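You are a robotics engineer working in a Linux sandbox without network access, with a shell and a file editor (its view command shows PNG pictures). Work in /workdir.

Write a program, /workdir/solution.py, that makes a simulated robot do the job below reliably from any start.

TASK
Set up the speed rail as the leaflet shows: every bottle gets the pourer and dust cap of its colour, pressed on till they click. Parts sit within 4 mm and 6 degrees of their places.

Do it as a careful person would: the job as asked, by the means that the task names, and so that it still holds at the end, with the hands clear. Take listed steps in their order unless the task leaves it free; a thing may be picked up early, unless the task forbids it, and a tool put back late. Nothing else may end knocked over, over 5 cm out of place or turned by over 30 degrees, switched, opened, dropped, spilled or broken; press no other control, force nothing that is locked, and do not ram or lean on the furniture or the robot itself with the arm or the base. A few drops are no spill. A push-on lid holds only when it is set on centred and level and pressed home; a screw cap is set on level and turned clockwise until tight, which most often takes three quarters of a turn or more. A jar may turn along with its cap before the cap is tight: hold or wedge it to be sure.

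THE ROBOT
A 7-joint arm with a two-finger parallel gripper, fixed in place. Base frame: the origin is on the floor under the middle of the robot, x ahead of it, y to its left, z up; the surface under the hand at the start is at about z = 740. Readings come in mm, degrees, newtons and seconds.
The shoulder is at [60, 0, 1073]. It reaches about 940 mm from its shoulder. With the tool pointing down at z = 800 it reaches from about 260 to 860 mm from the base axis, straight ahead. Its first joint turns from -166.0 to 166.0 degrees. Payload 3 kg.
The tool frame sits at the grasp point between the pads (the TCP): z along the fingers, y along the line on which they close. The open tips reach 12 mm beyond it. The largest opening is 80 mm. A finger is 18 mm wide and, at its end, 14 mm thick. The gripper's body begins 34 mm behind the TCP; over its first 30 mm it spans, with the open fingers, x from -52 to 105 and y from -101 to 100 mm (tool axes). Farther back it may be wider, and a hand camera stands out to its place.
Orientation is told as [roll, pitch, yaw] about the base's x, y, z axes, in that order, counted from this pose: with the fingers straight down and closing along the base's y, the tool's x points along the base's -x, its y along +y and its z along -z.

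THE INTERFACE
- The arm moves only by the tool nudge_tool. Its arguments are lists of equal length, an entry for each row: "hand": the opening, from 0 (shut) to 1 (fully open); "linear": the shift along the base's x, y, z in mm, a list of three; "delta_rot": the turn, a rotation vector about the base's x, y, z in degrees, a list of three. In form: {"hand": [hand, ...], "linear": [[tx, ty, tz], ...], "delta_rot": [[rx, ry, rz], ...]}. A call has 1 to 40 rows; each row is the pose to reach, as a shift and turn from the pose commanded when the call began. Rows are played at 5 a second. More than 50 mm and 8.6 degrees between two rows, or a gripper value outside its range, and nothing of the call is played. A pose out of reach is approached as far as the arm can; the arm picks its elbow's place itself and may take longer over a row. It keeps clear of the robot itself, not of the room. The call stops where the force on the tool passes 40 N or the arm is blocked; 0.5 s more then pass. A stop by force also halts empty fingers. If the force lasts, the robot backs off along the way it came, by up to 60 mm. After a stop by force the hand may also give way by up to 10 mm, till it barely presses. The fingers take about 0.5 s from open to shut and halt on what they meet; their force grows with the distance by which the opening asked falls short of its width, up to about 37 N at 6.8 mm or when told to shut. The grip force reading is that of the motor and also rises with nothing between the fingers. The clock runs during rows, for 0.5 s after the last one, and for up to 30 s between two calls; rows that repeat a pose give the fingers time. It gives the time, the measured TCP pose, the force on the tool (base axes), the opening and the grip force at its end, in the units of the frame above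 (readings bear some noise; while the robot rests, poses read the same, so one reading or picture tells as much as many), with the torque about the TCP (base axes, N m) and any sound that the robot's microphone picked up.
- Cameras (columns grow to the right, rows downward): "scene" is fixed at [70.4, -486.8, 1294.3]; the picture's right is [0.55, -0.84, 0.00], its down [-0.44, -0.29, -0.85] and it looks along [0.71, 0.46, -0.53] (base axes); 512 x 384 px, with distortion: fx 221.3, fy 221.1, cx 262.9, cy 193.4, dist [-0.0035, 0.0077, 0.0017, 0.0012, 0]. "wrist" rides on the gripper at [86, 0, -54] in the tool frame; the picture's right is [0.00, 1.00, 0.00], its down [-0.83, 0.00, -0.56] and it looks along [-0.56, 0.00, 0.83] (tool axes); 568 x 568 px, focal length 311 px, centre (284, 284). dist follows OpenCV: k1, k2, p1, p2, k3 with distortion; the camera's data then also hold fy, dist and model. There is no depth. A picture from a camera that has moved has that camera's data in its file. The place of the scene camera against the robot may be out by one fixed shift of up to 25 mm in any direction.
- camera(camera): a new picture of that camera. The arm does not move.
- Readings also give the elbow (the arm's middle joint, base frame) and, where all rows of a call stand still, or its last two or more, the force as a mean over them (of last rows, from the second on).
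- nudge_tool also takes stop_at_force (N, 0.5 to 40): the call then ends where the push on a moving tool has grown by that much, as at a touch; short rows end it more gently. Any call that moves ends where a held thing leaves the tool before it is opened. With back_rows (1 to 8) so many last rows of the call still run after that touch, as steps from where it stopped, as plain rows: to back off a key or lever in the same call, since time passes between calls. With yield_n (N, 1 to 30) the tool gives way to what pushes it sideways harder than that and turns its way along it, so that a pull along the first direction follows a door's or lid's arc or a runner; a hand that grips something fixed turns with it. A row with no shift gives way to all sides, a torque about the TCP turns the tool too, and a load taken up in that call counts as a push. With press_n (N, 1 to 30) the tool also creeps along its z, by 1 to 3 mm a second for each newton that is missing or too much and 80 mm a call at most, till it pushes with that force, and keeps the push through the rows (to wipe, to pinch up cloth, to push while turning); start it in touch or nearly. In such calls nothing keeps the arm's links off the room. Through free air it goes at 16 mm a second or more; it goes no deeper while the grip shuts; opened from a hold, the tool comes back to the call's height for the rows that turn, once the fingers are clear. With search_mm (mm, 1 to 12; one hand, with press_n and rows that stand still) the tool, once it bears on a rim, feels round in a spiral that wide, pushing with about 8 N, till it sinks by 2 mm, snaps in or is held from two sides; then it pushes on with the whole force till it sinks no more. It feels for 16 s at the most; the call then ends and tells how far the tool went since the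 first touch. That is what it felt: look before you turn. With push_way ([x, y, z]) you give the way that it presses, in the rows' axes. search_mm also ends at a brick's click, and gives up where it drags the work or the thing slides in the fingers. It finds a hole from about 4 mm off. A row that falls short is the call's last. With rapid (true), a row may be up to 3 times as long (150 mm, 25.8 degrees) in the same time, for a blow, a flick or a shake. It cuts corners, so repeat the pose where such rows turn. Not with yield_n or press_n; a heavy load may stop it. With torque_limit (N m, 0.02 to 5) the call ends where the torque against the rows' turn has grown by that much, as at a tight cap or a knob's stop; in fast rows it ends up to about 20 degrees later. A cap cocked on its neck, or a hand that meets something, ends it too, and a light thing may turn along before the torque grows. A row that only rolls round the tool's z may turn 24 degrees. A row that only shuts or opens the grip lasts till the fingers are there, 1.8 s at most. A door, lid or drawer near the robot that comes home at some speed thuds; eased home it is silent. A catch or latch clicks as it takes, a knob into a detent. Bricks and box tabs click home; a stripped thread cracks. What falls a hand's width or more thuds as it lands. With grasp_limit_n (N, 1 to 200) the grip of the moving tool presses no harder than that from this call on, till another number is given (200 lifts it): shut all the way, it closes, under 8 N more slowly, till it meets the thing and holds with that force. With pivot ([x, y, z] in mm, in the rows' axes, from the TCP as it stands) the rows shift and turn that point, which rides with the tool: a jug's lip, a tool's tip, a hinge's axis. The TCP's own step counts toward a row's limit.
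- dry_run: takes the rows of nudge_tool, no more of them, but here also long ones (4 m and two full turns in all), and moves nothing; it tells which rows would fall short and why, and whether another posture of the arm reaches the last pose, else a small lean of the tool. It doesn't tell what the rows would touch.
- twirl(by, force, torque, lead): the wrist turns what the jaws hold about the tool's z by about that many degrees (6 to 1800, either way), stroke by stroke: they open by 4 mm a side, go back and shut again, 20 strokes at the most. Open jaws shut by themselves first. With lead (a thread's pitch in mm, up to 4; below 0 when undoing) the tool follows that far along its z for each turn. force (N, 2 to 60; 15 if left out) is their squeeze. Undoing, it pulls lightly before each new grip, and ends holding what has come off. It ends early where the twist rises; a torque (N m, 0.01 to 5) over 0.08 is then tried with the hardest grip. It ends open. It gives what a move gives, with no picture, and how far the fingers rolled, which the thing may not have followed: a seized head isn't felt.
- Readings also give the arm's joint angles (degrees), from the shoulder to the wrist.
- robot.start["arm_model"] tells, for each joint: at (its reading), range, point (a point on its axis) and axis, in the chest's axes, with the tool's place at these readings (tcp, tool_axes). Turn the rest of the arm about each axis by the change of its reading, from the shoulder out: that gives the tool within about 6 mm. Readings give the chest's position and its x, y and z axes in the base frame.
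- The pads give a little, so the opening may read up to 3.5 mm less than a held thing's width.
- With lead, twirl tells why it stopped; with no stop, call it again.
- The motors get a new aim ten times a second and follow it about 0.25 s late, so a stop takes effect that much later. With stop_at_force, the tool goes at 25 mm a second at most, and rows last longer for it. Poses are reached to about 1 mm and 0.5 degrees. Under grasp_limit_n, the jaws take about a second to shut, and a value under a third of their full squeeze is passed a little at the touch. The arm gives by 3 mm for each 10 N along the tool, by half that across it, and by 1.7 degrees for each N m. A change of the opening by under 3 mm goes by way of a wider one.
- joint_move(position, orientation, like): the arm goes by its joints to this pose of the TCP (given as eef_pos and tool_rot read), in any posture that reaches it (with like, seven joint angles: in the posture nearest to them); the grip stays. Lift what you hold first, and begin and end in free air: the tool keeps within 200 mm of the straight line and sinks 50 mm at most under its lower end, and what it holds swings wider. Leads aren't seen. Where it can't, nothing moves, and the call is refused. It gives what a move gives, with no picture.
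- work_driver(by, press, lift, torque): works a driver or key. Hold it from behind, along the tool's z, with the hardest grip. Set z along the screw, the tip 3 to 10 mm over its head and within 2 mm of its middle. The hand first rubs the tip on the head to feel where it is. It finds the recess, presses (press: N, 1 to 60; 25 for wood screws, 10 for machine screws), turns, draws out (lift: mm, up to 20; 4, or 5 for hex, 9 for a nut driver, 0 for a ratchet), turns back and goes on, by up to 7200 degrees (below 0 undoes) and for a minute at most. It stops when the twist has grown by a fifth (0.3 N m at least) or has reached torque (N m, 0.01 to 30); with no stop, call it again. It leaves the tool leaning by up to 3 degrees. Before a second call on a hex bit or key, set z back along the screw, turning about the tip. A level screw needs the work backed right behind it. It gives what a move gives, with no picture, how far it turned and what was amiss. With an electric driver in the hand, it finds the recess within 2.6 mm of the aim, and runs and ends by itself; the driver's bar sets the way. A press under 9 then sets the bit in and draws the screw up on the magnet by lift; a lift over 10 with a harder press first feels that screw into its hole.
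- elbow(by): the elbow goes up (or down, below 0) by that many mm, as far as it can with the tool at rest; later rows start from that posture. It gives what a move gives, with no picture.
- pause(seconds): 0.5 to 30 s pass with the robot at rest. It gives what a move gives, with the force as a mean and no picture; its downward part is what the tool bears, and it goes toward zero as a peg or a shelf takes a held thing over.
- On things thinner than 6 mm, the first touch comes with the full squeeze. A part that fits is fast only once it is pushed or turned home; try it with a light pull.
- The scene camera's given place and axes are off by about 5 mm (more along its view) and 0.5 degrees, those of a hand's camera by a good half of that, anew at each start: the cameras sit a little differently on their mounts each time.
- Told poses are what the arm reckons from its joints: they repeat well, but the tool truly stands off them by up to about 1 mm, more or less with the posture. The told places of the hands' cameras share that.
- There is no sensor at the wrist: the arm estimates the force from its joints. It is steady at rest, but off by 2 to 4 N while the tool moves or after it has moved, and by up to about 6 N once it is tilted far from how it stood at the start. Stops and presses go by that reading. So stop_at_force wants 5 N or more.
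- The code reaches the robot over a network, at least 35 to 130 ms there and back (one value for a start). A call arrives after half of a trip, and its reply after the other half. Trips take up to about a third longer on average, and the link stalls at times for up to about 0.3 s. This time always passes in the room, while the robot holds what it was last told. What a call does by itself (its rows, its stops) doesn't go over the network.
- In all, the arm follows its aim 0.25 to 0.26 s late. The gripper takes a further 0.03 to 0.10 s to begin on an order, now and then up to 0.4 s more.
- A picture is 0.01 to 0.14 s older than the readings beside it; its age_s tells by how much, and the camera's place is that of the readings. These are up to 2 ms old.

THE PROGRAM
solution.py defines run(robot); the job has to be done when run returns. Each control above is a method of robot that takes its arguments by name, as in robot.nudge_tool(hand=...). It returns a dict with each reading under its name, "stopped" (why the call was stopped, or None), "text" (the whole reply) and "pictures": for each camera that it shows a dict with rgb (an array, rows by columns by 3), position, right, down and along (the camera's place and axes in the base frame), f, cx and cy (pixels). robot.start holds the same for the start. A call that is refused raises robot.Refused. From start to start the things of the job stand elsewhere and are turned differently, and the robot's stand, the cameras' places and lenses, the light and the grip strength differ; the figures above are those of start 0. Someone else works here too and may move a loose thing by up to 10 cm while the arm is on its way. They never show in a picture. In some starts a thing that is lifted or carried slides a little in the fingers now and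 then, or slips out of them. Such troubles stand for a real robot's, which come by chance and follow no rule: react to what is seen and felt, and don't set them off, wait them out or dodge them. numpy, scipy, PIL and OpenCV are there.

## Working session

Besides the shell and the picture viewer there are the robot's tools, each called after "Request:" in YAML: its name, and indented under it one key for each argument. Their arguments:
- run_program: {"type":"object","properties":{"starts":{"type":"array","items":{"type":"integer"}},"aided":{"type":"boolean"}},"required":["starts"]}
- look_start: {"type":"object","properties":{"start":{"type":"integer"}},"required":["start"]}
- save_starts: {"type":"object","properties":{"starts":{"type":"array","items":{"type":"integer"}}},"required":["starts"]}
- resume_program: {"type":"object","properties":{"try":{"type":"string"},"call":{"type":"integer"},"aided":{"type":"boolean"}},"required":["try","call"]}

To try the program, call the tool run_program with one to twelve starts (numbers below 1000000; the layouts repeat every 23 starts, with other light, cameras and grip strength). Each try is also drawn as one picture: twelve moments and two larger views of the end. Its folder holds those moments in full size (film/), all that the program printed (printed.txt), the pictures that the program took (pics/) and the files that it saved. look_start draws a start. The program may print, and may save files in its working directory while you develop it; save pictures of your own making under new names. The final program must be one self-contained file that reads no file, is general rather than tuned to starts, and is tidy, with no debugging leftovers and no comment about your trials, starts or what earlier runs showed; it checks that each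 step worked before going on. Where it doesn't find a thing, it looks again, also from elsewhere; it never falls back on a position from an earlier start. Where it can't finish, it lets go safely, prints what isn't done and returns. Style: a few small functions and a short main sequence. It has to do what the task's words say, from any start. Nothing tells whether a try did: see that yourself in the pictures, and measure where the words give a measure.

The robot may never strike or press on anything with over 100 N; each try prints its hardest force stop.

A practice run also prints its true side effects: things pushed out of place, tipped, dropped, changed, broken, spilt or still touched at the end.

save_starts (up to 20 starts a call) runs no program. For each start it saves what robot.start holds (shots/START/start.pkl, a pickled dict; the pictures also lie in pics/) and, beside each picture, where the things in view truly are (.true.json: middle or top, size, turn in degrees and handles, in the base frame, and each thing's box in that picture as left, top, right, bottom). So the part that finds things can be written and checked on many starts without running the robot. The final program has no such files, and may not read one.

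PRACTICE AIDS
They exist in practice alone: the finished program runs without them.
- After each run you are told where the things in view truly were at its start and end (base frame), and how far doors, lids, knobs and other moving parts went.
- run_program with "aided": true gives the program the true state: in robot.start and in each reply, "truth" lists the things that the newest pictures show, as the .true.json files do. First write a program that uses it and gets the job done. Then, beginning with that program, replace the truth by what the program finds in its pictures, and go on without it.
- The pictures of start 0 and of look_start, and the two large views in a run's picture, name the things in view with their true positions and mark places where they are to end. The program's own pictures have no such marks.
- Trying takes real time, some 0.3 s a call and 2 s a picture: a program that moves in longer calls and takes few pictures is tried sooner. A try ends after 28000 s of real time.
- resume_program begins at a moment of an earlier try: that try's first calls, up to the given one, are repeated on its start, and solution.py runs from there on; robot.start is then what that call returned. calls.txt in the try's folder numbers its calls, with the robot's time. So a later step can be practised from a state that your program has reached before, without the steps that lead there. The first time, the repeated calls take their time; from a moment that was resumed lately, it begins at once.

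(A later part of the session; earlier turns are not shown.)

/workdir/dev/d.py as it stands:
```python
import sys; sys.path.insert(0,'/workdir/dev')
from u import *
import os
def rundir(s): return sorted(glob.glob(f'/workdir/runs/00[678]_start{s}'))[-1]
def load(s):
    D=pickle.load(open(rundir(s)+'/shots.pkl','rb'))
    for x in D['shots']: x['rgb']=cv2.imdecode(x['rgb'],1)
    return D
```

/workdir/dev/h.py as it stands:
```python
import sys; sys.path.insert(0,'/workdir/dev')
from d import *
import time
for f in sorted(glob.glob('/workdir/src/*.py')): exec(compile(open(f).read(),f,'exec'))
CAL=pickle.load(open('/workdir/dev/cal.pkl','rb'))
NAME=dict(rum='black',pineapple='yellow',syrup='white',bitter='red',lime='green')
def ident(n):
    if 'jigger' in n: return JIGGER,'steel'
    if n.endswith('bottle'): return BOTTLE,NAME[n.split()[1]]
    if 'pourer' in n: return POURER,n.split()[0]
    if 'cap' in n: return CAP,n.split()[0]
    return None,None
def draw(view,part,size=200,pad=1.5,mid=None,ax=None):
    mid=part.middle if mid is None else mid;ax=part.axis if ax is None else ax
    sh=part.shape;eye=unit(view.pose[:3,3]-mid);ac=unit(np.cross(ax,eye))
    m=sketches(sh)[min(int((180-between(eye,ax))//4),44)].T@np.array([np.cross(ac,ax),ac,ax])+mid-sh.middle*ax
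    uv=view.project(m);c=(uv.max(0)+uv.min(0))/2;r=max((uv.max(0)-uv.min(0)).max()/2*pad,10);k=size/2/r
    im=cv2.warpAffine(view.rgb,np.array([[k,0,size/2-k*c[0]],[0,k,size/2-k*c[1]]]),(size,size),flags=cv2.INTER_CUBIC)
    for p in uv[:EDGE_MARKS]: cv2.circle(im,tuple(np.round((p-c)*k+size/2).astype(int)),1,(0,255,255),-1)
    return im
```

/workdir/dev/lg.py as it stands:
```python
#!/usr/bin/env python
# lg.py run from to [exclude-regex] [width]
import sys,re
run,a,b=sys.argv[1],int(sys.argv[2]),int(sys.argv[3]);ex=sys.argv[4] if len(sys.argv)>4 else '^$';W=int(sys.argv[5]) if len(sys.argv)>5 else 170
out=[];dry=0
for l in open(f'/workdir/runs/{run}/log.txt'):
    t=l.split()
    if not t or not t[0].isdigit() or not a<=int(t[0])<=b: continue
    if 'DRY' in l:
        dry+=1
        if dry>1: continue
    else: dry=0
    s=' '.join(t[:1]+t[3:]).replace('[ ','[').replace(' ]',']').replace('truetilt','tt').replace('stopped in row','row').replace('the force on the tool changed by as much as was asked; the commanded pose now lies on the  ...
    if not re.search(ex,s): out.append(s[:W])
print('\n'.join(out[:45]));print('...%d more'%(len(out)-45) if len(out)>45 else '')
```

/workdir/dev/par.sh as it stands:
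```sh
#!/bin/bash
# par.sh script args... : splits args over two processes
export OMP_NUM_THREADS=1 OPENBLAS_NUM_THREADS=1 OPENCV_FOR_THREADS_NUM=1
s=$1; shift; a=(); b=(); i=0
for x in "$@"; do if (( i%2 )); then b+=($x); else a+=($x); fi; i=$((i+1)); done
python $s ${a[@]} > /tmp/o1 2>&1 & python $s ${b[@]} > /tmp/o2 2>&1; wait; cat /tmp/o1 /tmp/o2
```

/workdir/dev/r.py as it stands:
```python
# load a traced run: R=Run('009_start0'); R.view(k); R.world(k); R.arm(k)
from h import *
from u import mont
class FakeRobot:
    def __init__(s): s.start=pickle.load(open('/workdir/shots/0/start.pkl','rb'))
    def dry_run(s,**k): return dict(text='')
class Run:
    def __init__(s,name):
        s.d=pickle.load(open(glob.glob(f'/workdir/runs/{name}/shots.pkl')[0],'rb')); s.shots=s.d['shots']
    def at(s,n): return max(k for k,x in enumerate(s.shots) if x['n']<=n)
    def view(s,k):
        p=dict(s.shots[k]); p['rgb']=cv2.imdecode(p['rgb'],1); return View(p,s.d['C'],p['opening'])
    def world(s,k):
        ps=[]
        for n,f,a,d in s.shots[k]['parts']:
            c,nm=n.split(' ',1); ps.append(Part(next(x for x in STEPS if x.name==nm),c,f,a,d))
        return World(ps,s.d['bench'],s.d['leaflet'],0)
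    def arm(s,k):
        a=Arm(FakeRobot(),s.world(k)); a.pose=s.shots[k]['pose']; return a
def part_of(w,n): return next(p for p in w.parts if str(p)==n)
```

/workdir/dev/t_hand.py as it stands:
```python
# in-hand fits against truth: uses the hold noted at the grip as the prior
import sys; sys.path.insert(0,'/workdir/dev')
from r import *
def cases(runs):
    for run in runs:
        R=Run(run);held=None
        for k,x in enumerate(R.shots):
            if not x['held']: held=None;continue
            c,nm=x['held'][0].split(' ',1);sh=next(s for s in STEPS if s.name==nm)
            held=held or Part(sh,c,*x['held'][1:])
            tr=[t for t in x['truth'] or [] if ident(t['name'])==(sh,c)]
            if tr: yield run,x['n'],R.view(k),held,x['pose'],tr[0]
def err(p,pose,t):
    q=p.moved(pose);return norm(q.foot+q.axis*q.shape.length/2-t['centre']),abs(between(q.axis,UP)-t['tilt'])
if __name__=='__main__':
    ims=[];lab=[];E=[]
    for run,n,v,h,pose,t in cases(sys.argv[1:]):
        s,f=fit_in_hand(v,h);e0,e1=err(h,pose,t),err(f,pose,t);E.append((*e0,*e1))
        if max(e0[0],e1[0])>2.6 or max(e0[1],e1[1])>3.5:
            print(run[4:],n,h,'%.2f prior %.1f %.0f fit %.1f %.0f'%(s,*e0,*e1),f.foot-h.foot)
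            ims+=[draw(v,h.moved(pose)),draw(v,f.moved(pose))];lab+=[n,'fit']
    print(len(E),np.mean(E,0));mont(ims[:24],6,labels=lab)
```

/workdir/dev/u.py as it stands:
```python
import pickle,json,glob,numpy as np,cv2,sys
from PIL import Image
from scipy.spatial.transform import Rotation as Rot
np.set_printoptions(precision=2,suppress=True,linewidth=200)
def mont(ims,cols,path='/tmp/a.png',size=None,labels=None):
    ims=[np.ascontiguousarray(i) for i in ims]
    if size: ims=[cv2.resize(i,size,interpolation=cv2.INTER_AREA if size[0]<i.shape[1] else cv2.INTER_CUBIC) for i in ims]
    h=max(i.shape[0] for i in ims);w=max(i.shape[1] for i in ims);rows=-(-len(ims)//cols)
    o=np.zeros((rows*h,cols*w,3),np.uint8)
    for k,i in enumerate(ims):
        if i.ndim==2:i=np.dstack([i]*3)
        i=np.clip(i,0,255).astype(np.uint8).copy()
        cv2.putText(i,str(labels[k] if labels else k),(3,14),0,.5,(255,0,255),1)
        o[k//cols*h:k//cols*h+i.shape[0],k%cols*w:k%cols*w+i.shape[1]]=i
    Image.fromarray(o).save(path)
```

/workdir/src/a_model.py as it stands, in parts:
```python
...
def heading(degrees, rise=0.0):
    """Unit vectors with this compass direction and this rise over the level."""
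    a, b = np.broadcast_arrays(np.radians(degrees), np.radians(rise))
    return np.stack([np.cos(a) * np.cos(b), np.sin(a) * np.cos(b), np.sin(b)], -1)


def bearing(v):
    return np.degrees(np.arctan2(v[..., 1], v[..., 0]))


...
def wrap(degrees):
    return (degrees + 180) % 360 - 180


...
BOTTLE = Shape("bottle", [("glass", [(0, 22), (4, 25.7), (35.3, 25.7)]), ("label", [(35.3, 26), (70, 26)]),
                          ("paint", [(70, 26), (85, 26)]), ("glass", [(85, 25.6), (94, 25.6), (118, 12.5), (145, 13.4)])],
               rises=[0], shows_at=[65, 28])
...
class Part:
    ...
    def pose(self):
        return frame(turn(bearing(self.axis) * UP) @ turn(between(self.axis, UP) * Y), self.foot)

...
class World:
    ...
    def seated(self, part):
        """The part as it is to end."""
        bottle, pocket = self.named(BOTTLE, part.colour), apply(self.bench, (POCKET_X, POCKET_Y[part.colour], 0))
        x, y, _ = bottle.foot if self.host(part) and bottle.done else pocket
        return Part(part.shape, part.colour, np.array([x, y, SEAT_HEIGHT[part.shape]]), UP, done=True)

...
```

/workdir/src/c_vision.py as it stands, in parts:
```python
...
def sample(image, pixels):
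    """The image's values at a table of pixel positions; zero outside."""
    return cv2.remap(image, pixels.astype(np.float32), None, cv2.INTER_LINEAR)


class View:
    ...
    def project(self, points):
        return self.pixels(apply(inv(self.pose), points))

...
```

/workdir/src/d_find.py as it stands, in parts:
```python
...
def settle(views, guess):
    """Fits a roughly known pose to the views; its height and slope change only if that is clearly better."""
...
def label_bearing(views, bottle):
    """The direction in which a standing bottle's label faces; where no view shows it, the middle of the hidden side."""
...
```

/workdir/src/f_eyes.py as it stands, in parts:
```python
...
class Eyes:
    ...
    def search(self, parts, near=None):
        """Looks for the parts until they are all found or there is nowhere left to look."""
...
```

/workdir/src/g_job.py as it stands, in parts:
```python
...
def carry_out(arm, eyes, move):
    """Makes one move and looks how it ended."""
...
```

Request:
run_program:
  starts: [82,88,91,72,71,74]
  aided: true

```text
start 82: the program ran to its end; ended at 1626 s after 1022 calls; force stops 0; side effects: none; picture: runs/022_start82/film.png
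truly, at the start (base frame, mm): small rum bottle middle [874.0, -391.0, 765.0], turned -85.0 degrees; small pineapple bottle middle [397.0, 267.0, 765.0], turned 90.0 degrees; small syrup bottle middle [660.0, -300.0, 822.0], turned -69.0 degrees; small bitter bottle middle [765.0, 464.0, 765.0], turned 176.0 degrees; small lime bottle middle [738.0, 288.0, 822.0], turned -99.0 degrees; short jigger middle [732.0, -323.0, 791.0], turned -94.0 degrees; black pourer middle [558.0, 322.0, 780.0], turned -171.0 degrees; black dust cap middle [505.0, -328.0, 768.0], turned 83.0 degrees; yellow pourer middle [740.0, 10.0, 780.0], turned 10.0 degrees; yellow dust cap middle [686.0, -429.0, 758.0], turned -22.0 degrees; white pourer middle [773.0, -186.0, 780.0], turned 86.0 degrees; white dust cap middle [459.0, -347.0, 758.0], turned -89.0 degrees; red pourer middle [579.0, 113.0, 780.0], turned 111.0 degrees; red dust cap middle [825.0, -331.0, 749.0], turned -81.0 degrees; green pourer middle [674.0, 408.0, 770.0], turned 74.0 degrees; green dust cap middle [729.0, -96.0, 768.0], turned 137.0 degrees
truly, at the end (base frame, mm): small rum bottle middle [664.0, 156.0, 830.0], turned -90.0 degrees; small pineapple bottle middle [664.0, 83.0, 830.0], turned -90.0 degrees; small syrup bottle middle [664.0, 12.0, 830.0], turned -85.0 degrees; small bitter bottle middle [665.0, -61.0, 830.0], turned -89.0 degrees; small lime bottle middle [664.0, -132.0, 830.0], turned -89.0 degrees; short jigger middle [664.0, -199.0, 799.0], turned -120.0 degrees; black pourer middle [664.0, 156.0, 912.0], turned 176.0 degrees; black dust cap middle [664.0, 156.0, 932.0], turned 66.0 degrees; yellow pourer middle [664.0, 83.0, 912.0], turned 45.0 degrees; yellow dust cap middle [664.0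, 83.0, 932.0], turned 51.0 degrees; white pourer middle [664.0, 12.0, 912.0], turned 41.0 degrees; white dust cap middle [664.0, 12.0, 932.0], turned -62.0 degrees; red pourer middle [665.0, -61.0, 912.0], turned 59.0 degrees; red dust cap middle [665.0, -61.0, 932.0], turned -60.0 degrees; green pourer middle [664.0, -132.0, 912.0], turned -10.0 degrees; green dust cap middle [664.0, -132.0, 932.0], turned 118.0 degrees
The speed rail is set up.

start 88: the program ran to its end; ended at 1513 s after 1013 calls; force stops 0; side effects: none; picture: runs/022_start88/film.png
truly, at the start (base frame, mm): small rum bottle middle [841.0, 123.0, 766.0], turned -136.0 degrees; small pineapple bottle middle [267.0, 450.0, 812.0], turned -64.0 degrees; small syrup bottle middle [570.0, 286.0, 822.0], turned 78.0 degrees; small bitter bottle middle [173.0, 548.0, 812.0], turned -159.0 degrees; small lime bottle middle [265.0, 688.0, 822.0], turned 120.0 degrees; short jigger middle [837.0, 423.0, 760.0], turned -45.0 degrees; black pourer middle [352.0, 379.0, 755.0], turned -40.0 degrees; black dust cap middle [703.0, 253.0, 768.0], turned 7.0 degrees; yellow pourer middle [199.0, 648.0, 780.0], turned 148.0 degrees; yellow dust cap middle [733.0, 217.0, 768.0], turned 50.0 degrees; white pourer middle [540.0, 571.0, 780.0], turned -111.0 degrees; white dust cap middle [406.0, 308.0, 758.0], turned -9.0 degrees; red pourer middle [450.0, 693.0, 780.0], turned 51.0 degrees; red dust cap middle [477.0, 245.0, 758.0], turned 149.0 degrees; green pourer middle [448.0, 428.0, 780.0], turned -121.0 degrees; green dust cap middle [651.0, 470.0, 768.0], turned -114.0 degrees
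truly, at the end (base frame, mm): small rum bottle middle [394.0, 615.0, 830.0], turned -42.0 degrees; small pineapple bottle middle [445.0, 564.0, 830.0], turned -45.0 degrees; small syrup bottle middle [496.0, 514.0, 830.0], turned -44.0 degrees; small bitter bottle middle [548.0, 462.0, 830.0], turned -45.0 degrees; small lime bottle middle [598.0, 411.0, 830.0], turned -46.0 degrees; short jigger middle [646.0, 363.0, 799.0], turned 52.0 degrees; black pourer middle [394.0, 615.0, 912.0], turned 91.0 degrees; black dust cap middle [394.0, 615.0, 932.0], turned 71.0 degrees; yellow pourer middle [445.0, 564.0, 912.0], turned 156.0 degrees; yellow dust cap middle [445.0, 564.0, 932.0], turned 83.0 degrees; white pourer middle [496.0, 514.0, 912.0], turned -90.0 degrees; white dust cap middle [496.0, 514.0, 932.0], turned 4.0 degrees; red pourer middle [548.0, 462.0, 912.0], turned -13.0 degrees; red dust cap middle [548.0, 462.0, 932.0], turned 155.0 degrees; green pourer middle [598.0, 411.0, 912.0], turned -158.0 degrees; green dust cap middle [598.0, 411.0, 932.0], turned -141.0 degrees
The speed rail is set up.

start 91: the program ran to its end; ended at 1395 s after 919 calls; force stops 0; side effects: none; picture: runs/022_start91/film.png
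truly, at the start (base frame, mm): small pineapple bottle middle [624.0, 199.0, 822.0], turned -23.0 degrees; small syrup bottle middle [636.0, -496.0, 822.0], turned -33.0 degrees; small bitter bottle middle [740.0, 255.0, 822.0], turned -24.0 degrees; small lime bottle middle [885.0, 124.0, 765.0], turned -92.0 degrees; short jigger middle [755.0, -264.0, 791.0], turned -126.0 degrees; black pourer middle [471.0, -122.0, 770.0], turned 139.0 degrees; black dust cap middle [795.0, -391.0, 758.0], turned -68.0 degrees; yellow pourer middle [494.0, 43.0, 780.0], turned 122.0 degrees; yellow dust cap middle [552.0, -472.0, 768.0], turned -35.0 degrees; white pourer middle [476.0, -296.0, 770.0], turned -36.0 degrees; white dust cap middle [501.0, -218.0, 768.0], turned -87.0 degrees; red pourer middle [763.0, -9.0, 780.0], turned -15.0 degrees; red dust cap middle [525.0, -355.0, 768.0], turned 39.0 degrees; green pourer middle [750.0, -101.0, 780.0], turned 159.0 degrees; green dust cap middle [565.0, 22.0, 768.0], turned -7.0 degrees; bottle board middle [638.0, -120.0, 757.0], turned -90.0 degrees
truly, at the end (base frame, mm): small rum bottle middle [665.0, 54.0, 830.0], turned -90.0 degrees; small pineapple bottle middle [663.0, -16.0, 830.0], turned -90.0 degrees; small syrup bottle middle [664.0, -88.0, 830.0], turned -90.0 degrees; small bitter bottle middle [664.0, -161.0, 830.0], turned -89.0 degrees; small lime bottle middle [663.0, -233.0, 830.0], turned -90.0 degrees; short jigger middle [665.0, -300.0, 799.0], turned 172.0 degrees; black pourer middle [665.0, 54.0, 912.0], turned 158.0 degrees; black dust cap middle [665.0, 54.0, 932.0], turned -75.0 degrees; yellow pourer middle [663.0, -16.0, 912.0], turned 66.0 degrees; yellow dust cap middle [663.0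, -16.0, 932.0], turned 6.0 degrees; white pourer middle [664.0, -88.0, 912.0], turned -31.0 degrees; white dust cap middle [664.0, -88.0, 932.0], turned -73.0 degrees; red pourer middle [664.0, -161.0, 912.0], turned -23.0 degrees; red dust cap middle [664.0, -161.0, 932.0], turned 112.0 degrees; green pourer middle [663.0, -233.0, 912.0], turned 89.0 degrees; green dust cap middle [663.0, -233.0, 932.0], turned -41.0 degrees
The speed rail is set up.

start 72: the program ran to its end; ended at 1413 s after 940 calls; force stops 0; side effects: none; picture: runs/022_start72/film.png
truly, at the start (base frame, mm): small rum bottle middle [878.0, -322.0, 765.0], turned -83.0 degrees; small pineapple bottle middle [451.0, 57.0, 812.0], turned -155.0 degrees; small syrup bottle middle [731.0, -432.0, 812.0], turned -39.0 degrees; small bitter bottle middle [668.0, 271.0, 822.0], turned -171.0 degrees; small lime bottle middle [459.0, 186.0, 812.0], turned -92.0 degrees; short jigger middle [602.0, -442.0, 760.0], turned -1.0 degrees; black pourer middle [567.0, 92.0, 780.0], turned 77.0 degrees; black dust cap middle [506.0, -36.0, 768.0], turned 97.0 degrees; yellow pourer middle [573.0, 175.0, 780.0], turned -4.0 degrees; yellow dust cap middle [780.0, -119.0, 768.0], turned 142.0 degrees; white pourer middle [463.0, -131.0, 757.0], turned -68.0 degrees; white dust cap middle [768.0, -197.0, 768.0], turned 173.0 degrees; red pourer middle [708.0, 405.0, 770.0], turned 44.0 degrees; red dust cap middle [474.0, -107.0, 749.0], turned -96.0 degrees; green pourer middle [483.0, 259.0, 770.0], turned -154.0 degrees; green dust cap middle [471.0, -284.0, 749.0], turned -86.0 degrees
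truly, at the end (base frame, mm): small rum bottle middle [664.0, 155.0, 830.0], turned -90.0 degrees; small pineapple bottle middle [664.0, 83.0, 830.0], turned -91.0 degrees; small syrup bottle middle [663.0, 12.0, 830.0], turned -87.0 degrees; small bitter bottle middle [663.0, -61.0, 830.0], turned -90.0 degrees; small lime bottle middle [664.0, -134.0, 830.0], turned -89.0 degrees; short jigger middle [663.0, -200.0, 799.0], turned 112.0 degrees; black pourer middle [664.0, 155.0, 912.0], turned 92.0 degrees; black dust cap middle [664.0, 155.0, 932.0], turned 122.0 degrees; yellow pourer middle [664.0, 83.0, 912.0], turned 42.0 degrees; yellow dust cap middle [664.0, 83.0, 932.0], turned 167.0 degrees; white pourer middle [663.0, 12.0, 912.0], turned -24.0 degrees; white dust cap middle [663.0, 12.0, 932.0], turned -175.0 degrees; red pourer middle [663.0, -61.0, 912.0], turned -32.0 degrees; red dust cap middle [663.0, -61.0, 932.0], turned 120.0 degrees; green pourer middle [664.0, -134.0, 912.0], turned 150.0 degrees; green dust cap middle [664.0, -134.0, 932.0], turned 158.0 degrees
The speed rail is set up.

start 71: the program ran to its end; ended at 1575 s after 1030 calls; force stops 0; side effects: none; picture: runs/022_start71/film.png
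truly, at the start (base frame, mm): small rum bottle middle [780.0, -384.0, 766.0], turned 3.0 degrees; small pineapple bottle middle [597.0, 411.0, 822.0], turned -48.0 degrees; small syrup bottle middle [885.0, -197.0, 765.0], turned -88.0 degrees; small bitter bottle middle [451.0, 304.0, 812.0], turned -33.0 degrees; small lime bottle middle [639.0, 505.0, 812.0], turned 177.0 degrees; short jigger middle [762.0, -43.0, 791.0], turned -135.0 degrees; black pourer middle [766.0, 65.0, 780.0], turned -44.0 degrees; black dust cap middle [578.0, 106.0, 768.0], turned 56.0 degrees; yellow pourer middle [704.0, 441.0, 780.0], turned -109.0 degrees; yellow dust cap middle [688.0, -314.0, 758.0], turned 156.0 degrees; white pourer middle [461.0, 232.0, 770.0], turned 176.0 degrees; white dust cap middle [471.0, 93.0, 758.0], turned 60.0 degrees; red pourer middle [805.0, 357.0, 770.0], turned 140.0 degrees; red dust cap middle [474.0, -177.0, 749.0], turned 89.0 degrees; green pourer middle [683.0, 336.0, 780.0], turned -94.0 degrees; green dust cap middle [632.0, -219.0, 768.0], turned -43.0 degrees
truly, at the end (base frame, mm): small rum bottle middle [665.0, 255.0, 830.0], turned -87.0 degrees; small pineapple bottle middle [664.0, 183.0, 830.0], turned -90.0 degrees; small syrup bottle middle [664.0, 111.0, 830.0], turned -88.0 degrees; small bitter bottle middle [663.0, 39.0, 830.0], turned -92.0 degrees; small lime bottle middle [664.0, -33.0, 830.0], turned -90.0 degrees; short jigger middle [663.0, -99.0, 799.0], turned 149.0 degrees; black pourer middle [665.0, 255.0, 912.0], turned -53.0 degrees; black dust cap middle [665.0, 255.0, 932.0], turned 74.0 degrees; yellow pourer middle [664.0, 183.0, 912.0], turned -97.0 degrees; yellow dust cap middle [664.0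, 183.0, 932.0], turned -148.0 degrees; white pourer middle [664.0, 111.0, 912.0], turned -161.0 degrees; white dust cap middle [664.0, 111.0, 932.0], turned 83.0 degrees; red pourer middle [663.0, 39.0, 912.0], turned 20.0 degrees; red dust cap middle [663.0, 39.0, 932.0], turned 8.0 degrees; green pourer middle [664.0, -33.0, 912.0], turned 97.0 degrees; green dust cap middle [664.0, -33.0, 932.0], turned -22.0 degrees
Trying again: the yellow bottle slipped from the fingers.
The speed rail is set up.

start 74: the program ran to its end; ended at 2259 s after 1650 calls; force stops 0; side effects: none; picture: runs/022_start74/film.png
truly, at the start (base frame, mm): small rum bottle middle [700.0, -391.0, 766.0], turned -176.0 degrees; small pineapple bottle middle [751.0, 244.0, 822.0], turned 83.0 degrees; small syrup bottle middle [496.0, -253.0, 822.0], turned 104.0 degrees; small bitter bottle middle [568.0, 438.0, 822.0], turned -155.0 degrees; small lime bottle middle [737.0, 547.0, 766.0], turned -180.0 degrees; short jigger middle [648.0, -181.0, 791.0], turned 38.0 degrees; black pourer middle [480.0, 304.0, 770.0], turned -75.0 degrees; black dust cap middle [476.0, -77.0, 758.0], turned -109.0 degrees; yellow pourer middle [831.0, 339.0, 770.0], turned 102.0 degrees; yellow dust cap middle [555.0, -16.0, 768.0], turned 93.0 degrees; white pourer middle [579.0, 48.0, 780.0], turned 92.0 degrees; white dust cap middle [586.0, 223.0, 768.0], turned -55.0 degrees; red pourer middle [804.0, 399.0, 770.0], turned -168.0 degrees; red dust cap middle [798.0, -59.0, 759.0], turned -88.0 degrees; green pourer middle [457.0, 155.0, 770.0], turned 177.0 degrees; green dust cap middle [740.0, 98.0, 768.0], turned -19.0 degrees
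truly, at the end (base frame, mm): small rum bottle middle [664.0, 255.0, 830.0], turned -90.0 degrees; small pineapple bottle middle [663.0, 184.0, 830.0], turned -89.0 degrees; small syrup bottle middle [663.0, 111.0, 830.0], turned -89.0 degrees; small bitter bottle middle [664.0, 38.0, 830.0], turned -88.0 degrees; small lime bottle middle [664.0, -32.0, 830.0], turned -91.0 degrees; short jigger middle [663.0, -101.0, 799.0], turned 24.0 degrees; black pourer middle [664.0, 255.0, 912.0], turned -70.0 degrees; black dust cap middle [664.0, 255.0, 932.0], turned -88.0 degrees; yellow pourer middle [663.0, 184.0, 912.0], turned -16.0 degrees; yellow dust cap middle [663.0, 184.0, 932.0], turned 128.0 degrees; white pourer middle [663.0, 111.0, 912.0], turned 142.0 degrees; white dust cap middle [663.0, 111.0, 932.0], turned -27.0 degrees; red pourer middle [664.0, 38.0, 912.0], turned -156.0 degrees; red dust cap middle [664.0, 38.0, 932.0], turned -7.0 degrees; green pourer middle [664.0, -32.0, 912.0], turned 116.0 degrees; green dust cap middle [664.0, -32.0, 932.0], turned -24.0 degrees
Trying again: the green bottle slipped from the fingers.
Trying again: the red bottle slipped from the fingers.
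Trying again: the red bottle slipped from the fingers.
The speed rail is set up.
```

```bash
cd /workdir; cat > dev/odd.sh <<'EOF'
#!/bin/bash
# odd.sh run-prefix starts... : only the unusual lines of the logs
p=$1; shift
for s in "$@"; do echo == $s; /workdir/dev/lg.py ${p}_start$s 0 9000 "elbow.*None F|DRY|carry_out.*cost [0-9]\+[0-9]?[0-9]\+|carry_out.*SEAT|measure = .* True|check_seat = .* True|confirm = True|take =|label_b|lower =|slid_in_hand = prior [^S]*$|snap F|joint_move|find_bench|pause|left the tool" 180; done
EOF
chmod +x dev/odd.sh; dev/odd.sh 022 82 88 91 72 71 74
```

```text
== 82
303 carry_out red dust cap -> [-317. -302.8 749.] tilt 90.0 h12 sl-102 off8.0 cost 99+59+10 lean 16 op 41
351 carry_out black bottle -> [-347.3 -464.7 766.] tilt 90.0 h22 sl-110 off0.0 cost 65+50+20 lean 24 op 68
376 carry_out black bottle -> [-320. 460. 740.] tilt 0.0 h86 sl-60 off0.0 cost 40+22+33 lean 31 op 68
445 carry_out yellow bottle -> [-320. 460. 740.] tilt 0.0 h86 sl-60 off0.0 cost 40+33+33 lean 31 op 68
534 carry_out red bottle -> [-254.7 -390.4 766.] tilt 90.0 h60 sl-100 off0.0 cost 40+30+7 lean 17 op 68
560 carry_out red bottle -> [-290. 320. 740.] tilt 0.0 h60 sl70 off0.0 cost 40+12+34 lean 21 op 68
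691 > nudge_tool {'press_n': 9, 'search_mm': 5, 'push_way': [0, 0, -1]} None F [4.9, -1.2, 4.7] w 25.6 at [658.9, -131.1, 890.5] t: 1105.1
1022 END []

== 88
226 carry_out black pourer -> [-306.1 -212. 746.5] tilt 69.0 h23 sl-97 off3.7 cost 93+27+16 lean 10 op 47
322 carry_out black bottle -> [-320. -440. 740.] tilt 0.0 h60 sl70 off0.0 cost 40+37+36 lean 25 op 68
881 plan_seating = NO PLAN steel jigger
929 carry_out steel jigger -> [-271. 140. 758.8] tilt 89.0 h10 sl-110 off3.0 cost 54+20+12 lean 22 op 56
1013 END []

== 91
250 carry_out green bottle -> [-293. -332.7 766.] tilt 90.0 h22 sl-100 off0.0 cost 65+88+17 lean 24 op 57
254 confirm = False 0.53 [5.1 0.3 0.]
291 carry_out green bottle -> [-275. 400. 740.] tilt 0.0 h60 sl70 off0.0 cost 40+11+34 lean 20 op 68
829 confirm = False 0.01 [6. 8.6 0.]
842 measure = green dust cap False 0.02 [-94.6 141.8 750.] tilt 0.0 ERR [-20.7 -89.3 -0.5] tt 0 yaw -8.0
842 search ['green dust cap']
919 END []

== 72
217 carry_out white pourer -> [-320. -320. 740.] tilt 0.0 h44 sl50 off0.0 cost 45+14+18 lean 19 op 26
306 slid_in_hand = prior 90.0 ERR [-0.6 -0.2 1.] tt 99 yaw -33.0 SLID [-0.5 -0. -1.9] swing -6.8 | fit 96.8 ERR [-0.5 -0. 0.9] tt 99 yaw -33.0
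322 carry_out black bottle -> [-347.4 -464.6 766.] tilt 90.0 h22 sl-110 off0.0 cost 65+23+20 lean 19 op 68
349 carry_out black bottle -> [-320. 460. 740.] tilt 0.0 h86 sl-60 off0.0 cost 40+22+33 lean 31 op 68
940 END []

== 71
316 carry_out black bottle -> [-320. 60. 740.] tilt 0.0 h60 sl70 off5.5 cost 56+48+38 lean 30 op 68
391 carry_out white bottle -> [-347.5 460.6 766.] tilt 90.0 h22 sl-100 off0.0 cost 65+53+17 lean 18 op 60
418 carry_out white bottle -> [-320. 60. 740.] tilt 0.0 h60 sl70 off0.0 cost 40+12+36 lean 21 op 68
515 EXC carry Trouble('the yellow bottle slipped from the fingers')
517 search ['yellow bottle']
862 slid_in_hand = prior 0.0 ERR [-0.3 -0.2 3.] tt 0 yaw 90.0 SLID [-0.5 0.6 3.9] swing -0.3 | fit 0.3 ERR [-0.1 0.4 -1.] tt 0 yaw 90.0
1030 END []

== 74
326 carry_out red dust cap -> [-278. -242.8 749.] tilt 90.0 h19 sl90 off5.5 cost 10+29+12 lean 34 op 34
377 carry_out black bottle -> [-320. 440. 740.] tilt 0.0 h60 sl70 off0.0 cost 40+15+36 lean 20 op 68
452 carry_out green bottle -> [-293. 372.7 766.] tilt 90.0 h22 sl-120 off5.5 cost 82+44+28 lean 30 op 68
457 confirm = False 0.57 [-0.1 5.7 0.]
482 EXC carry Trouble('the green bottle slipped from the fingers')
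484 search ['green bottle']
563 plan_seating = NO PLAN green bottle
681 slid_in_hand = prior 0.0 ERR [-0.9 1.5 23.5] tt 2 yaw -142.0 SLID [6.9 -1. 6.8] swing 3.0 | fit 3.0 ERR [-2.6 -1.2 16.6] tt 2 yaw -142.0
683 EXC carry Trouble('the red bottle slipped from the fingers')
685 search ['red bottle']
762 EXC carry Trouble('the red bottle slipped from the fingers')
764 search ['red bottle']
1001 plan_seating = NO PLAN green bottle
1123 plan_seating = NO PLAN green bottle
1245 carry_out green bottle -> [-293. 372.7 766.] tilt 90.0 h22 sl-110 off0.0 cost 65+97+21 lean 29 op 60
1258 slid_in_hand = prior 90.0 ERR [-0.5 0.8 1.] tt 89 yaw -155.0 SLID [1.4 0.2 1.1] swing 2.2 | fit 92.2 ERR [-0.3 -0.3 -3.3] tt 89 yaw -155.0
1274 carry_out green bottle -> [-320. -440. 740.] tilt 0.0 h86 sl-60 off0.0 cost 40+21+33 lean 30 op 68
1650 END []
```

```bash
cd /workdir && cat > dev/t_lab2.py <<'EOF'
import re,glob,sys,collections,numpy as np
E=collections.defaultdict(list)
for f in [f for a in sys.argv[1:] for f in glob.glob(f'/workdir/runs/{a}_*/log.txt')]:
    L=open(f).read().split('\n')
    for a,b in zip(L,L[1:]):
        m=re.search(r'check_seat = (\w+) bottle True.*yaw (\S+)',a);n=re.search(r'label_bearing = (\S+)',b)
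        if m and n:
            y=float(m[2]);e=(float(n[1])-(y-90)+180)%360-180
            if min(abs(y+90),abs(y+45))<12: E[m[1]].append(int(e))
for c,e in E.items(): print(c,np.mean(e).round(1),sorted(e))
EOF
python dev/t_lab2.py 018 021 022; dev/lg.py 022_start82 672 700 "DRY" 170; echo; dev/lg.py 022_start74 452 565 "DRY|pause" 170;  echo; dev/lg.py 022_start74 670 790 "DRY|pause" 170
```

```text
black -0.2 [-2, -1, -1, -1, -1, 0, 0, 0, 0, 0, 0, 0, 0, 0, 0, 0, 0, 1, 1]
yellow -0.2 [-1, -1, -1, -1, -1, -1, -1, -1, -1, -1, -1, 0, 0, 0, 0, 0, 0, 0, 0, 0, 0, 0, 0, 1, 1, 1, 1, 1, 1]
white -1.2 [-5, -5, -2, -2, -2, -2, -1, -1, -1, -1, -1, -1, -1, -1, -1, -1, -1, -1, 0, 0, 0, 0, 0, 0, 0]
red -0.3 [-1, -1, -1, -1, -1, -1, -1, -1, -1, -1, -1, -1, 0, 0, 0, 0, 0, 0, 0, 0, 1, 1, 2]
green -0.1 [-1, -1, -1, -1, -1, -1, -1, -1, -1, 0, 0, 0, 0, 0, 0, 0, 0, 0, 0, 0, 0, 0, 0, 0, 1, 1, 4]
676 check_seat = white bottle True 0.62 [3.7 30.8 758.] tilt 0.0 ERR [-0.3 -0.6 0.5] tt 0 yaw -85.0
676 label_bearing = 183
676 carry_out green bottle -> SEAT h130 sl-0 off0.0 cost 0+1+2 lean 0 op 43
681 confirm = True 0.61 [-0.5 0.4 0.]
683 take = w 26.3 of 26.4 F 44.0 q [14 46 12 78 -10 56 8]
685 slid_in_hand = prior 0.0 ERR [1.1 -0.1 -0.5] tt 0 yaw -99.0
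689 slid_in_hand = prior 0.0 ERR [0.9 -1.4 -0.5] tt 0 yaw -172.0
690 lower = 19.5 F [2.7, 0.3, -4.5]
691 > nudge_tool {'press_n': 9, 'search_mm': 5, 'push_way': [0, 0, -1]} None F [4.9, -1.2, 4.7] w 25.6 at [658.9, -131.1, 890.5] t: 1105.1
692 lower = -1.0 F [5.0, -3.5, 8.0]


452 check_seat = black bottle True 0.66 [3.8 175.2 758.] tilt 0.0 ERR [-0.7 0.9 0.5] tt 0 yaw -89.0
452 label_bearing = 180
452 carry_out green bottle -> [-293. 372.7 766.] tilt 90.0 h22 sl-120 off5.5 cost 82+44+28 lean 30 op 68
457 confirm = False 0.57 [-0.1 5.7 0.]
471 measure = green bottle True 0.75 [76. 395.1 766.] tilt 90.0 ERR [-1.4 1.4 0.] tt 90 yaw -180.0
479 confirm = True 0.57 [-0.1 5.6 0.]
481 take = w 51.0 of 51.4 F 31.2 q [31 76 5 45 29 46 -77]
482 > nudge_tool {} STOP row 6: the held thing left the tool; the commanded pose is now the measured one None F [1.1, -0.5, -0.4] w 0.0 at [736.0, 496.2, 820.4]
482 EXC carry Trouble('the green bottle slipped from the fingers')
484 search ['green bottle']
554 measure = green bottle True 0.71 [121.6 395.4 766.] tilt 90.0 ERR [-1.1 1.6 0.] tt 90 yaw -178.0
563 measure = red bottle True 0.66 [-92.3 357.7 750.] tilt 0.0 ERR [-0.9 0.5 0.5] tt 0 yaw -155.0
563 plan_seating = NO PLAN green bottle
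563 carry_out yellow bottle -> SEAT h130 sl-0 off0.0 cost 0+2+1 lean 0 op 43


673 check_seat = white bottle True 0.60 [3.4 31.6 758.] tilt 0.0 ERR [-0.1 1.4 0.5] tt 0 yaw -89.0
673 label_bearing = 181
673 carry_out red bottle -> SEAT h130 sl-0 off0.0 cost 0+0+2 lean 0 op 43
677 confirm = True 0.66 [-0. 0.2 0.]
679 take = w 26.4 of 26.4 F 31.1 q [36 34 5 99 -4 48 5]
681 slid_in_hand = prior 0.0 ERR [-0.9 1.5 23.5] tt 2 yaw -142.0 SLID [6.9 -1. 6.8] swing 3.0 | fit 3.0 ERR [-2.6 -1.2 16.6] tt 2 yaw -142.0
683 > nudge_tool {} STOP row 16: the held thing left the tool; the commanded pose is now the measured one None F [-0.1, 0.2, 1.8] w 0.0 at [527.5, 228.7, 1007.9]
683 EXC carry Trouble('the red bottle slipped from the fingers')
685 search ['red bottle']
710 measure = red bottle True 0.64 [-133.5 145.2 775.2] tilt 0.4 ERR [-1.2 0.6 0.7] tt 0 yaw -152.0
719 measure = black pourer True 0.71 [-180.2 223.9 740.] tilt 0.0 ERR [-0.8 0.7 0.] tt 0 yaw -75.0
728 measure = white pourer True 0.78 [-81.1 -32. 750.] tilt 0.0 ERR [-0.6 0.8 0.] tt 0 yaw 92.0
737 measure = green pourer True 0.78 [-203.1 74.4 739.8] tilt 0.8 ERR [-0.6 0.6 -0.2] tt 0 yaw 177.0
746 measure = white dust cap True 0.74 [-74. 142.8 750.5] tilt 0.2 ERR [-0.5 0.6 -0.] tt 0 yaw -55.0
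755 measure = green dust cap True 0.87 [-305.6 140.4 740.] tilt 0.0 ERR [-1.1 0.2 -0.5] tt 0 yaw 10.0
755 carry_out red bottle -> SEAT h130 sl-0 off0.0 cost 0+1+2 lean 0 op 43
759 confirm = True 0.61 [0.1 0.2 0.]
761 take = w 25.5 of 26.4 F 31.0 q [16 9 10 134 -3 36 3]
762 EXC carry Trouble('the red bottle slipped from the fingers')
763 > nudge_tool {} STOP row 1: the held thing left the tool; the commanded pose is now the measured one None F [-0.1, 0.7, 0.8] w 0.0 at [524.8, 226.8, 952.3]
764 search ['red bottle']
789 measure = red bottle True 0.64 [-134.9 146.6 775.2] tilt 0.4 ERR [-1. 0.6 0.7] tt 0 yaw -154.0
```

```bash
cd /workdir && cat > dev/t_holds.py <<'EOF'
import re,glob,sys,collections
S=collections.defaultdict(lambda:[0,0,0,0])
for f in [f for a in sys.argv[1:] for f in glob.glob(f'/workdir/runs/{a}_*/log.txt')]:
    for blk in open(f).read().split(' carry_out ')[1:]:
        m=re.match(r'\w+ ([\w ]+) -> .*h(\d+) sl(\S+) off(\S+) cost (\d+)',blk)
        if not m or 'take =' not in blk and 'EXC take' not in blk: continue
        sl=abs(int(m[3]));k=(m[1],'scoop','','') if int(m[5])>=70 and m[1]!='bottle' else (m[1],'h'+m[2].replace('131','130'),'sl<25' if sl<25 else 'sl<75' if sl<75 else 'sl>75','off'+m[4])
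        S[k][0]+=1;S[k][1]+='slipped' in blk;S[k][2]+='SLID' in blk;S[k][3]+='EXC take' in blk
print('n slip slid takefail');print('; '.join(' '.join(k)+' '+str(v) for k,v in sorted(S.items())))
EOF
python dev/t_holds.py 013 015 016 017 018 021 022 | sed 's/; /\n/g' | paste - - | column -t -s$'\t'; cat dev/t_hand2.py | head -40
```

```text
import sys; sys.path.insert(0,'/workdir/dev')
from t_hand import cases, err
from r import *
for run,n,v,h,pose,t in cases(sys.argv[1:]):
    f=slid_in_hand(v,h,lever(pose,h.moved(pose))>SWING_LEVER)
    if not f and err(h,pose,t)[0]>4: print('MISSED',run[4:],n,h,'%.1f %.0f'%err(h,pose,t))
    if f: print(run[4:],n,h,'prior %.1f %.0f fit %.1f %.0f'%(*err(h,pose,t),*err(f,pose,t)))bash: column: command not found
```

```bash
cd /workdir && python dev/t_holds.py 013 015 016 017 018 021 022 | sed 's/dust cap/cap/g; s/, /,/g'; sed -n 1,25p dev/t_hand.py
```

```text
n slip slid takefail
bottle h10 sl>75 off5.5 [1,0,0,0]; bottle h130 sl<25 off0.0 [151,4,1,0]; bottle h130 sl<75 off0.0 [11,0,0,0]; bottle h130 sl<75 off5.5 [11,0,0,2]; bottle h22 sl>75 off0.0 [7,0,1,0]; bottle h22 sl>75 off3.0 [3,0,0,0]; bottle h22 sl>75 off5.5 [1,1,0,0]; bottle h40 sl>75 off5.5 [1,0,1,0]; bottle h60 sl<75 off0.0 [11,0,0,0]; bottle h60 sl<75 off5.5 [1,0,0,0]; bottle h60 sl>75 off0.0 [11,1,3,0]; bottle h60 sl>75 off3.0 [2,1,0,0]; bottle h60 sl>75 off5.5 [1,0,0,0]; bottle h74 sl<75 off0.0 [12,1,3,0]; bottle h74 sl<75 off3.0 [1,0,0,0]; bottle h86 sl<75 off0.0 [15,2,2,0]; cap h19 sl>75 off5.5 [1,0,0,0]; cap h24 sl<25 off0.0 [176,2,3,1]; cap h24 sl<75 off0.0 [2,0,0,0]; cap h24 sl<75 off3.0 [2,0,0,0]; cap h24 sl<75 off5.5 [21,1,1,0]; cap h24 sl>75 off5.5 [9,1,1,0]; cap scoop   [4,0,0,0]; jigger h10 sl>75 off3.0 [1,0,0,0]; jigger h35 sl>75 off5.5 [1,1,0,0]; jigger h54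 sl>75 off5.5 [1,0,1,0]; jigger h68 sl<25 off0.0 [28,0,1,0]; jigger h68 sl<75 off0.0 [10,1,0,0]; pourer h26 sl<75 off3.0 [1,0,0,0]; pourer h26 sl>75 off5.5 [1,0,0,0]; pourer h28 sl<25 off0.0 [188,5,3,0]; pourer h28 sl<75 off0.0 [20,0,1,0]; pourer h28 sl<75 off5.5 [2,0,0,0]; pourer h28 sl>75 off0.0 [1,0,0,0]; pourer h44 sl<25 off0.0 [3,1,0,0]; pourer h44 sl<75 off0.0 [2,0,0,0]; pourer h44 sl<75 off3.0 [1,0,0,0]; pourer h44 sl<75 off5.5 [1,0,0,0]; pourer scoop   [1,0,0,0]
# in-hand fits against truth: uses the hold noted at the grip as the prior
import sys; sys.path.insert(0,'/workdir/dev')
from r import *
def cases(runs):
    for run in runs:
        R=Run(run);held=None
        for k,x in enumerate(R.shots):
            if not x['held']: held=None;continue
            c,nm=x['held'][0].split(' ',1);sh=next(s for s in STEPS if s.name==nm)
            held=held or Part(sh,c,*x['held'][1:])
            tr=[t for t in x['truth'] or [] if ident(t['name'])==(sh,c)]
            if tr: yield run,x['n'],R.view(k),held,x['pose'],tr[0]
def err(p,pose,t):
    q=p.moved(pose);return norm(q.foot+q.axis*q.shape.length/2-t['centre']),abs(between(q.axis,UP)-t['tilt'])
if __name__=='__main__':
    ims=[];lab=[];E=[]
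    for run,n,v,h,pose,t in cases(sys.argv[1:]):
        s,f=fit_in_hand(v,h);e0,e1=err(h,pose,t),err(f,pose,t);E.append((*e0,*e1))
        if max(e0[0],e1[0])>2.6 or max(e0[1],e1[1])>3.5:
            print(run[4:],n,h,'%.2f prior %.1f %.0f fit %.1f %.0f'%(s,*e0,*e1),f.foot-h.foot)
            ims+=[draw(v,h.moved(pose)),draw(v,f.moved(pose))];lab+=[n,'fit']
    print(len(E),np.mean(E,0));mont(ims[:24],6,labels=lab)
```

```bash
cd /workdir/dev && cat > t_lab3.py <<'EOF'
# collects label bands of all bottle check_seats near the goal -> labels2.pkl
from r import *
out=[]
for name in sorted(os.path.basename(d) for a in sys.argv[1:] for d in glob.glob(f'/workdir/runs/{a}_*')):
    if not os.path.exists(f'/workdir/runs/{name}/shots.pkl'): continue
    R=Run(name)
    for tag,g in groupby(range(len(R.shots)),lambda k:R.shots[k]['tag']):
        if not(tag and tag.startswith('check_seat') and tag.endswith('bottle')): continue
        g=list(g)
        for ks in [g[i:i+3] for i in range(0,len(g),3)]:
            w=R.world(ks[0]);p=part_of(w,tag[11:]);V=[R.view(k) for k in ks]
            T=[t for k in ks for t in R.shots[k]['truth'] if ident(t['name'])==(BOTTLE,p.colour)]
            if len(T)<3 or abs(T[0]['yaw']-T[-1]['yaw'])>1: continue
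            sc,f=settle(V,w.seated(p));true=(T[0]['yaw']-90)%360
            if sc<.4 or abs(wrap(true-bearing(-w.bench[:3,0])))>12: continue
            band=f.foot+26*heading(np.arange(360))+np.arange(30,90)[:,None,None]*f.axis
            out.append(dict(name=name,colour=p.colour,true=true,est=label_bearing(V,f),bands=[sample(v.rgb,v.project(band)) for v in V],free=[sample(v.free,v.project(band)) for v in V],side=[bearing(v.pose[:3,3]-f.foot) for v in V]))
pickle.dump(out,open(f'/tmp/lab_{sys.argv[1]}.pkl','wb'))
EOF
./par.sh t_lab3.py 016 021 017 022 018; cat > x.py <<'EOF'
from h import *
L=[x for f in glob.glob('/tmp/lab_0*.pkl') for x in pickle.load(open(f,'rb'))]
L.sort(key=lambda x:-abs(wrap(x['est']-x['true'])));print(len(L),[(x['name'],x['colour'],wrap(x['est']-x['true'])) for x in L[:6]])
rows=[]
for x in L[:4]+[x for x in L if x['colour']=='white'][-1:]:
    r=np.hstack([np.roll(b,90-int(x['true']),1)[::-1,:180] for b in x['bands']]);r=cv2.resize(r,None,fx=2.5,fy=2.5,interpolation=cv2.INTER_CUBIC);r[:15,225::450]=(255,0,0);rows.append(r)
cv2.imwrite('/tmp/a.png',np.vstack(rows)[...,::-1])
EOF
python x.py
```

```text
175 [('016_start16', 'yellow', np.float64(4.0)), ('021_start53', 'white', np.float64(-2.0)), ('022_start82', 'white', np.float64(-2.0)), ('022_start88', 'black', np.float64(-2.0)), ('017_start13', 'yellow', np.float64(2.0)), ('017_start19', 'yellow', np.float64(2.0))]
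```

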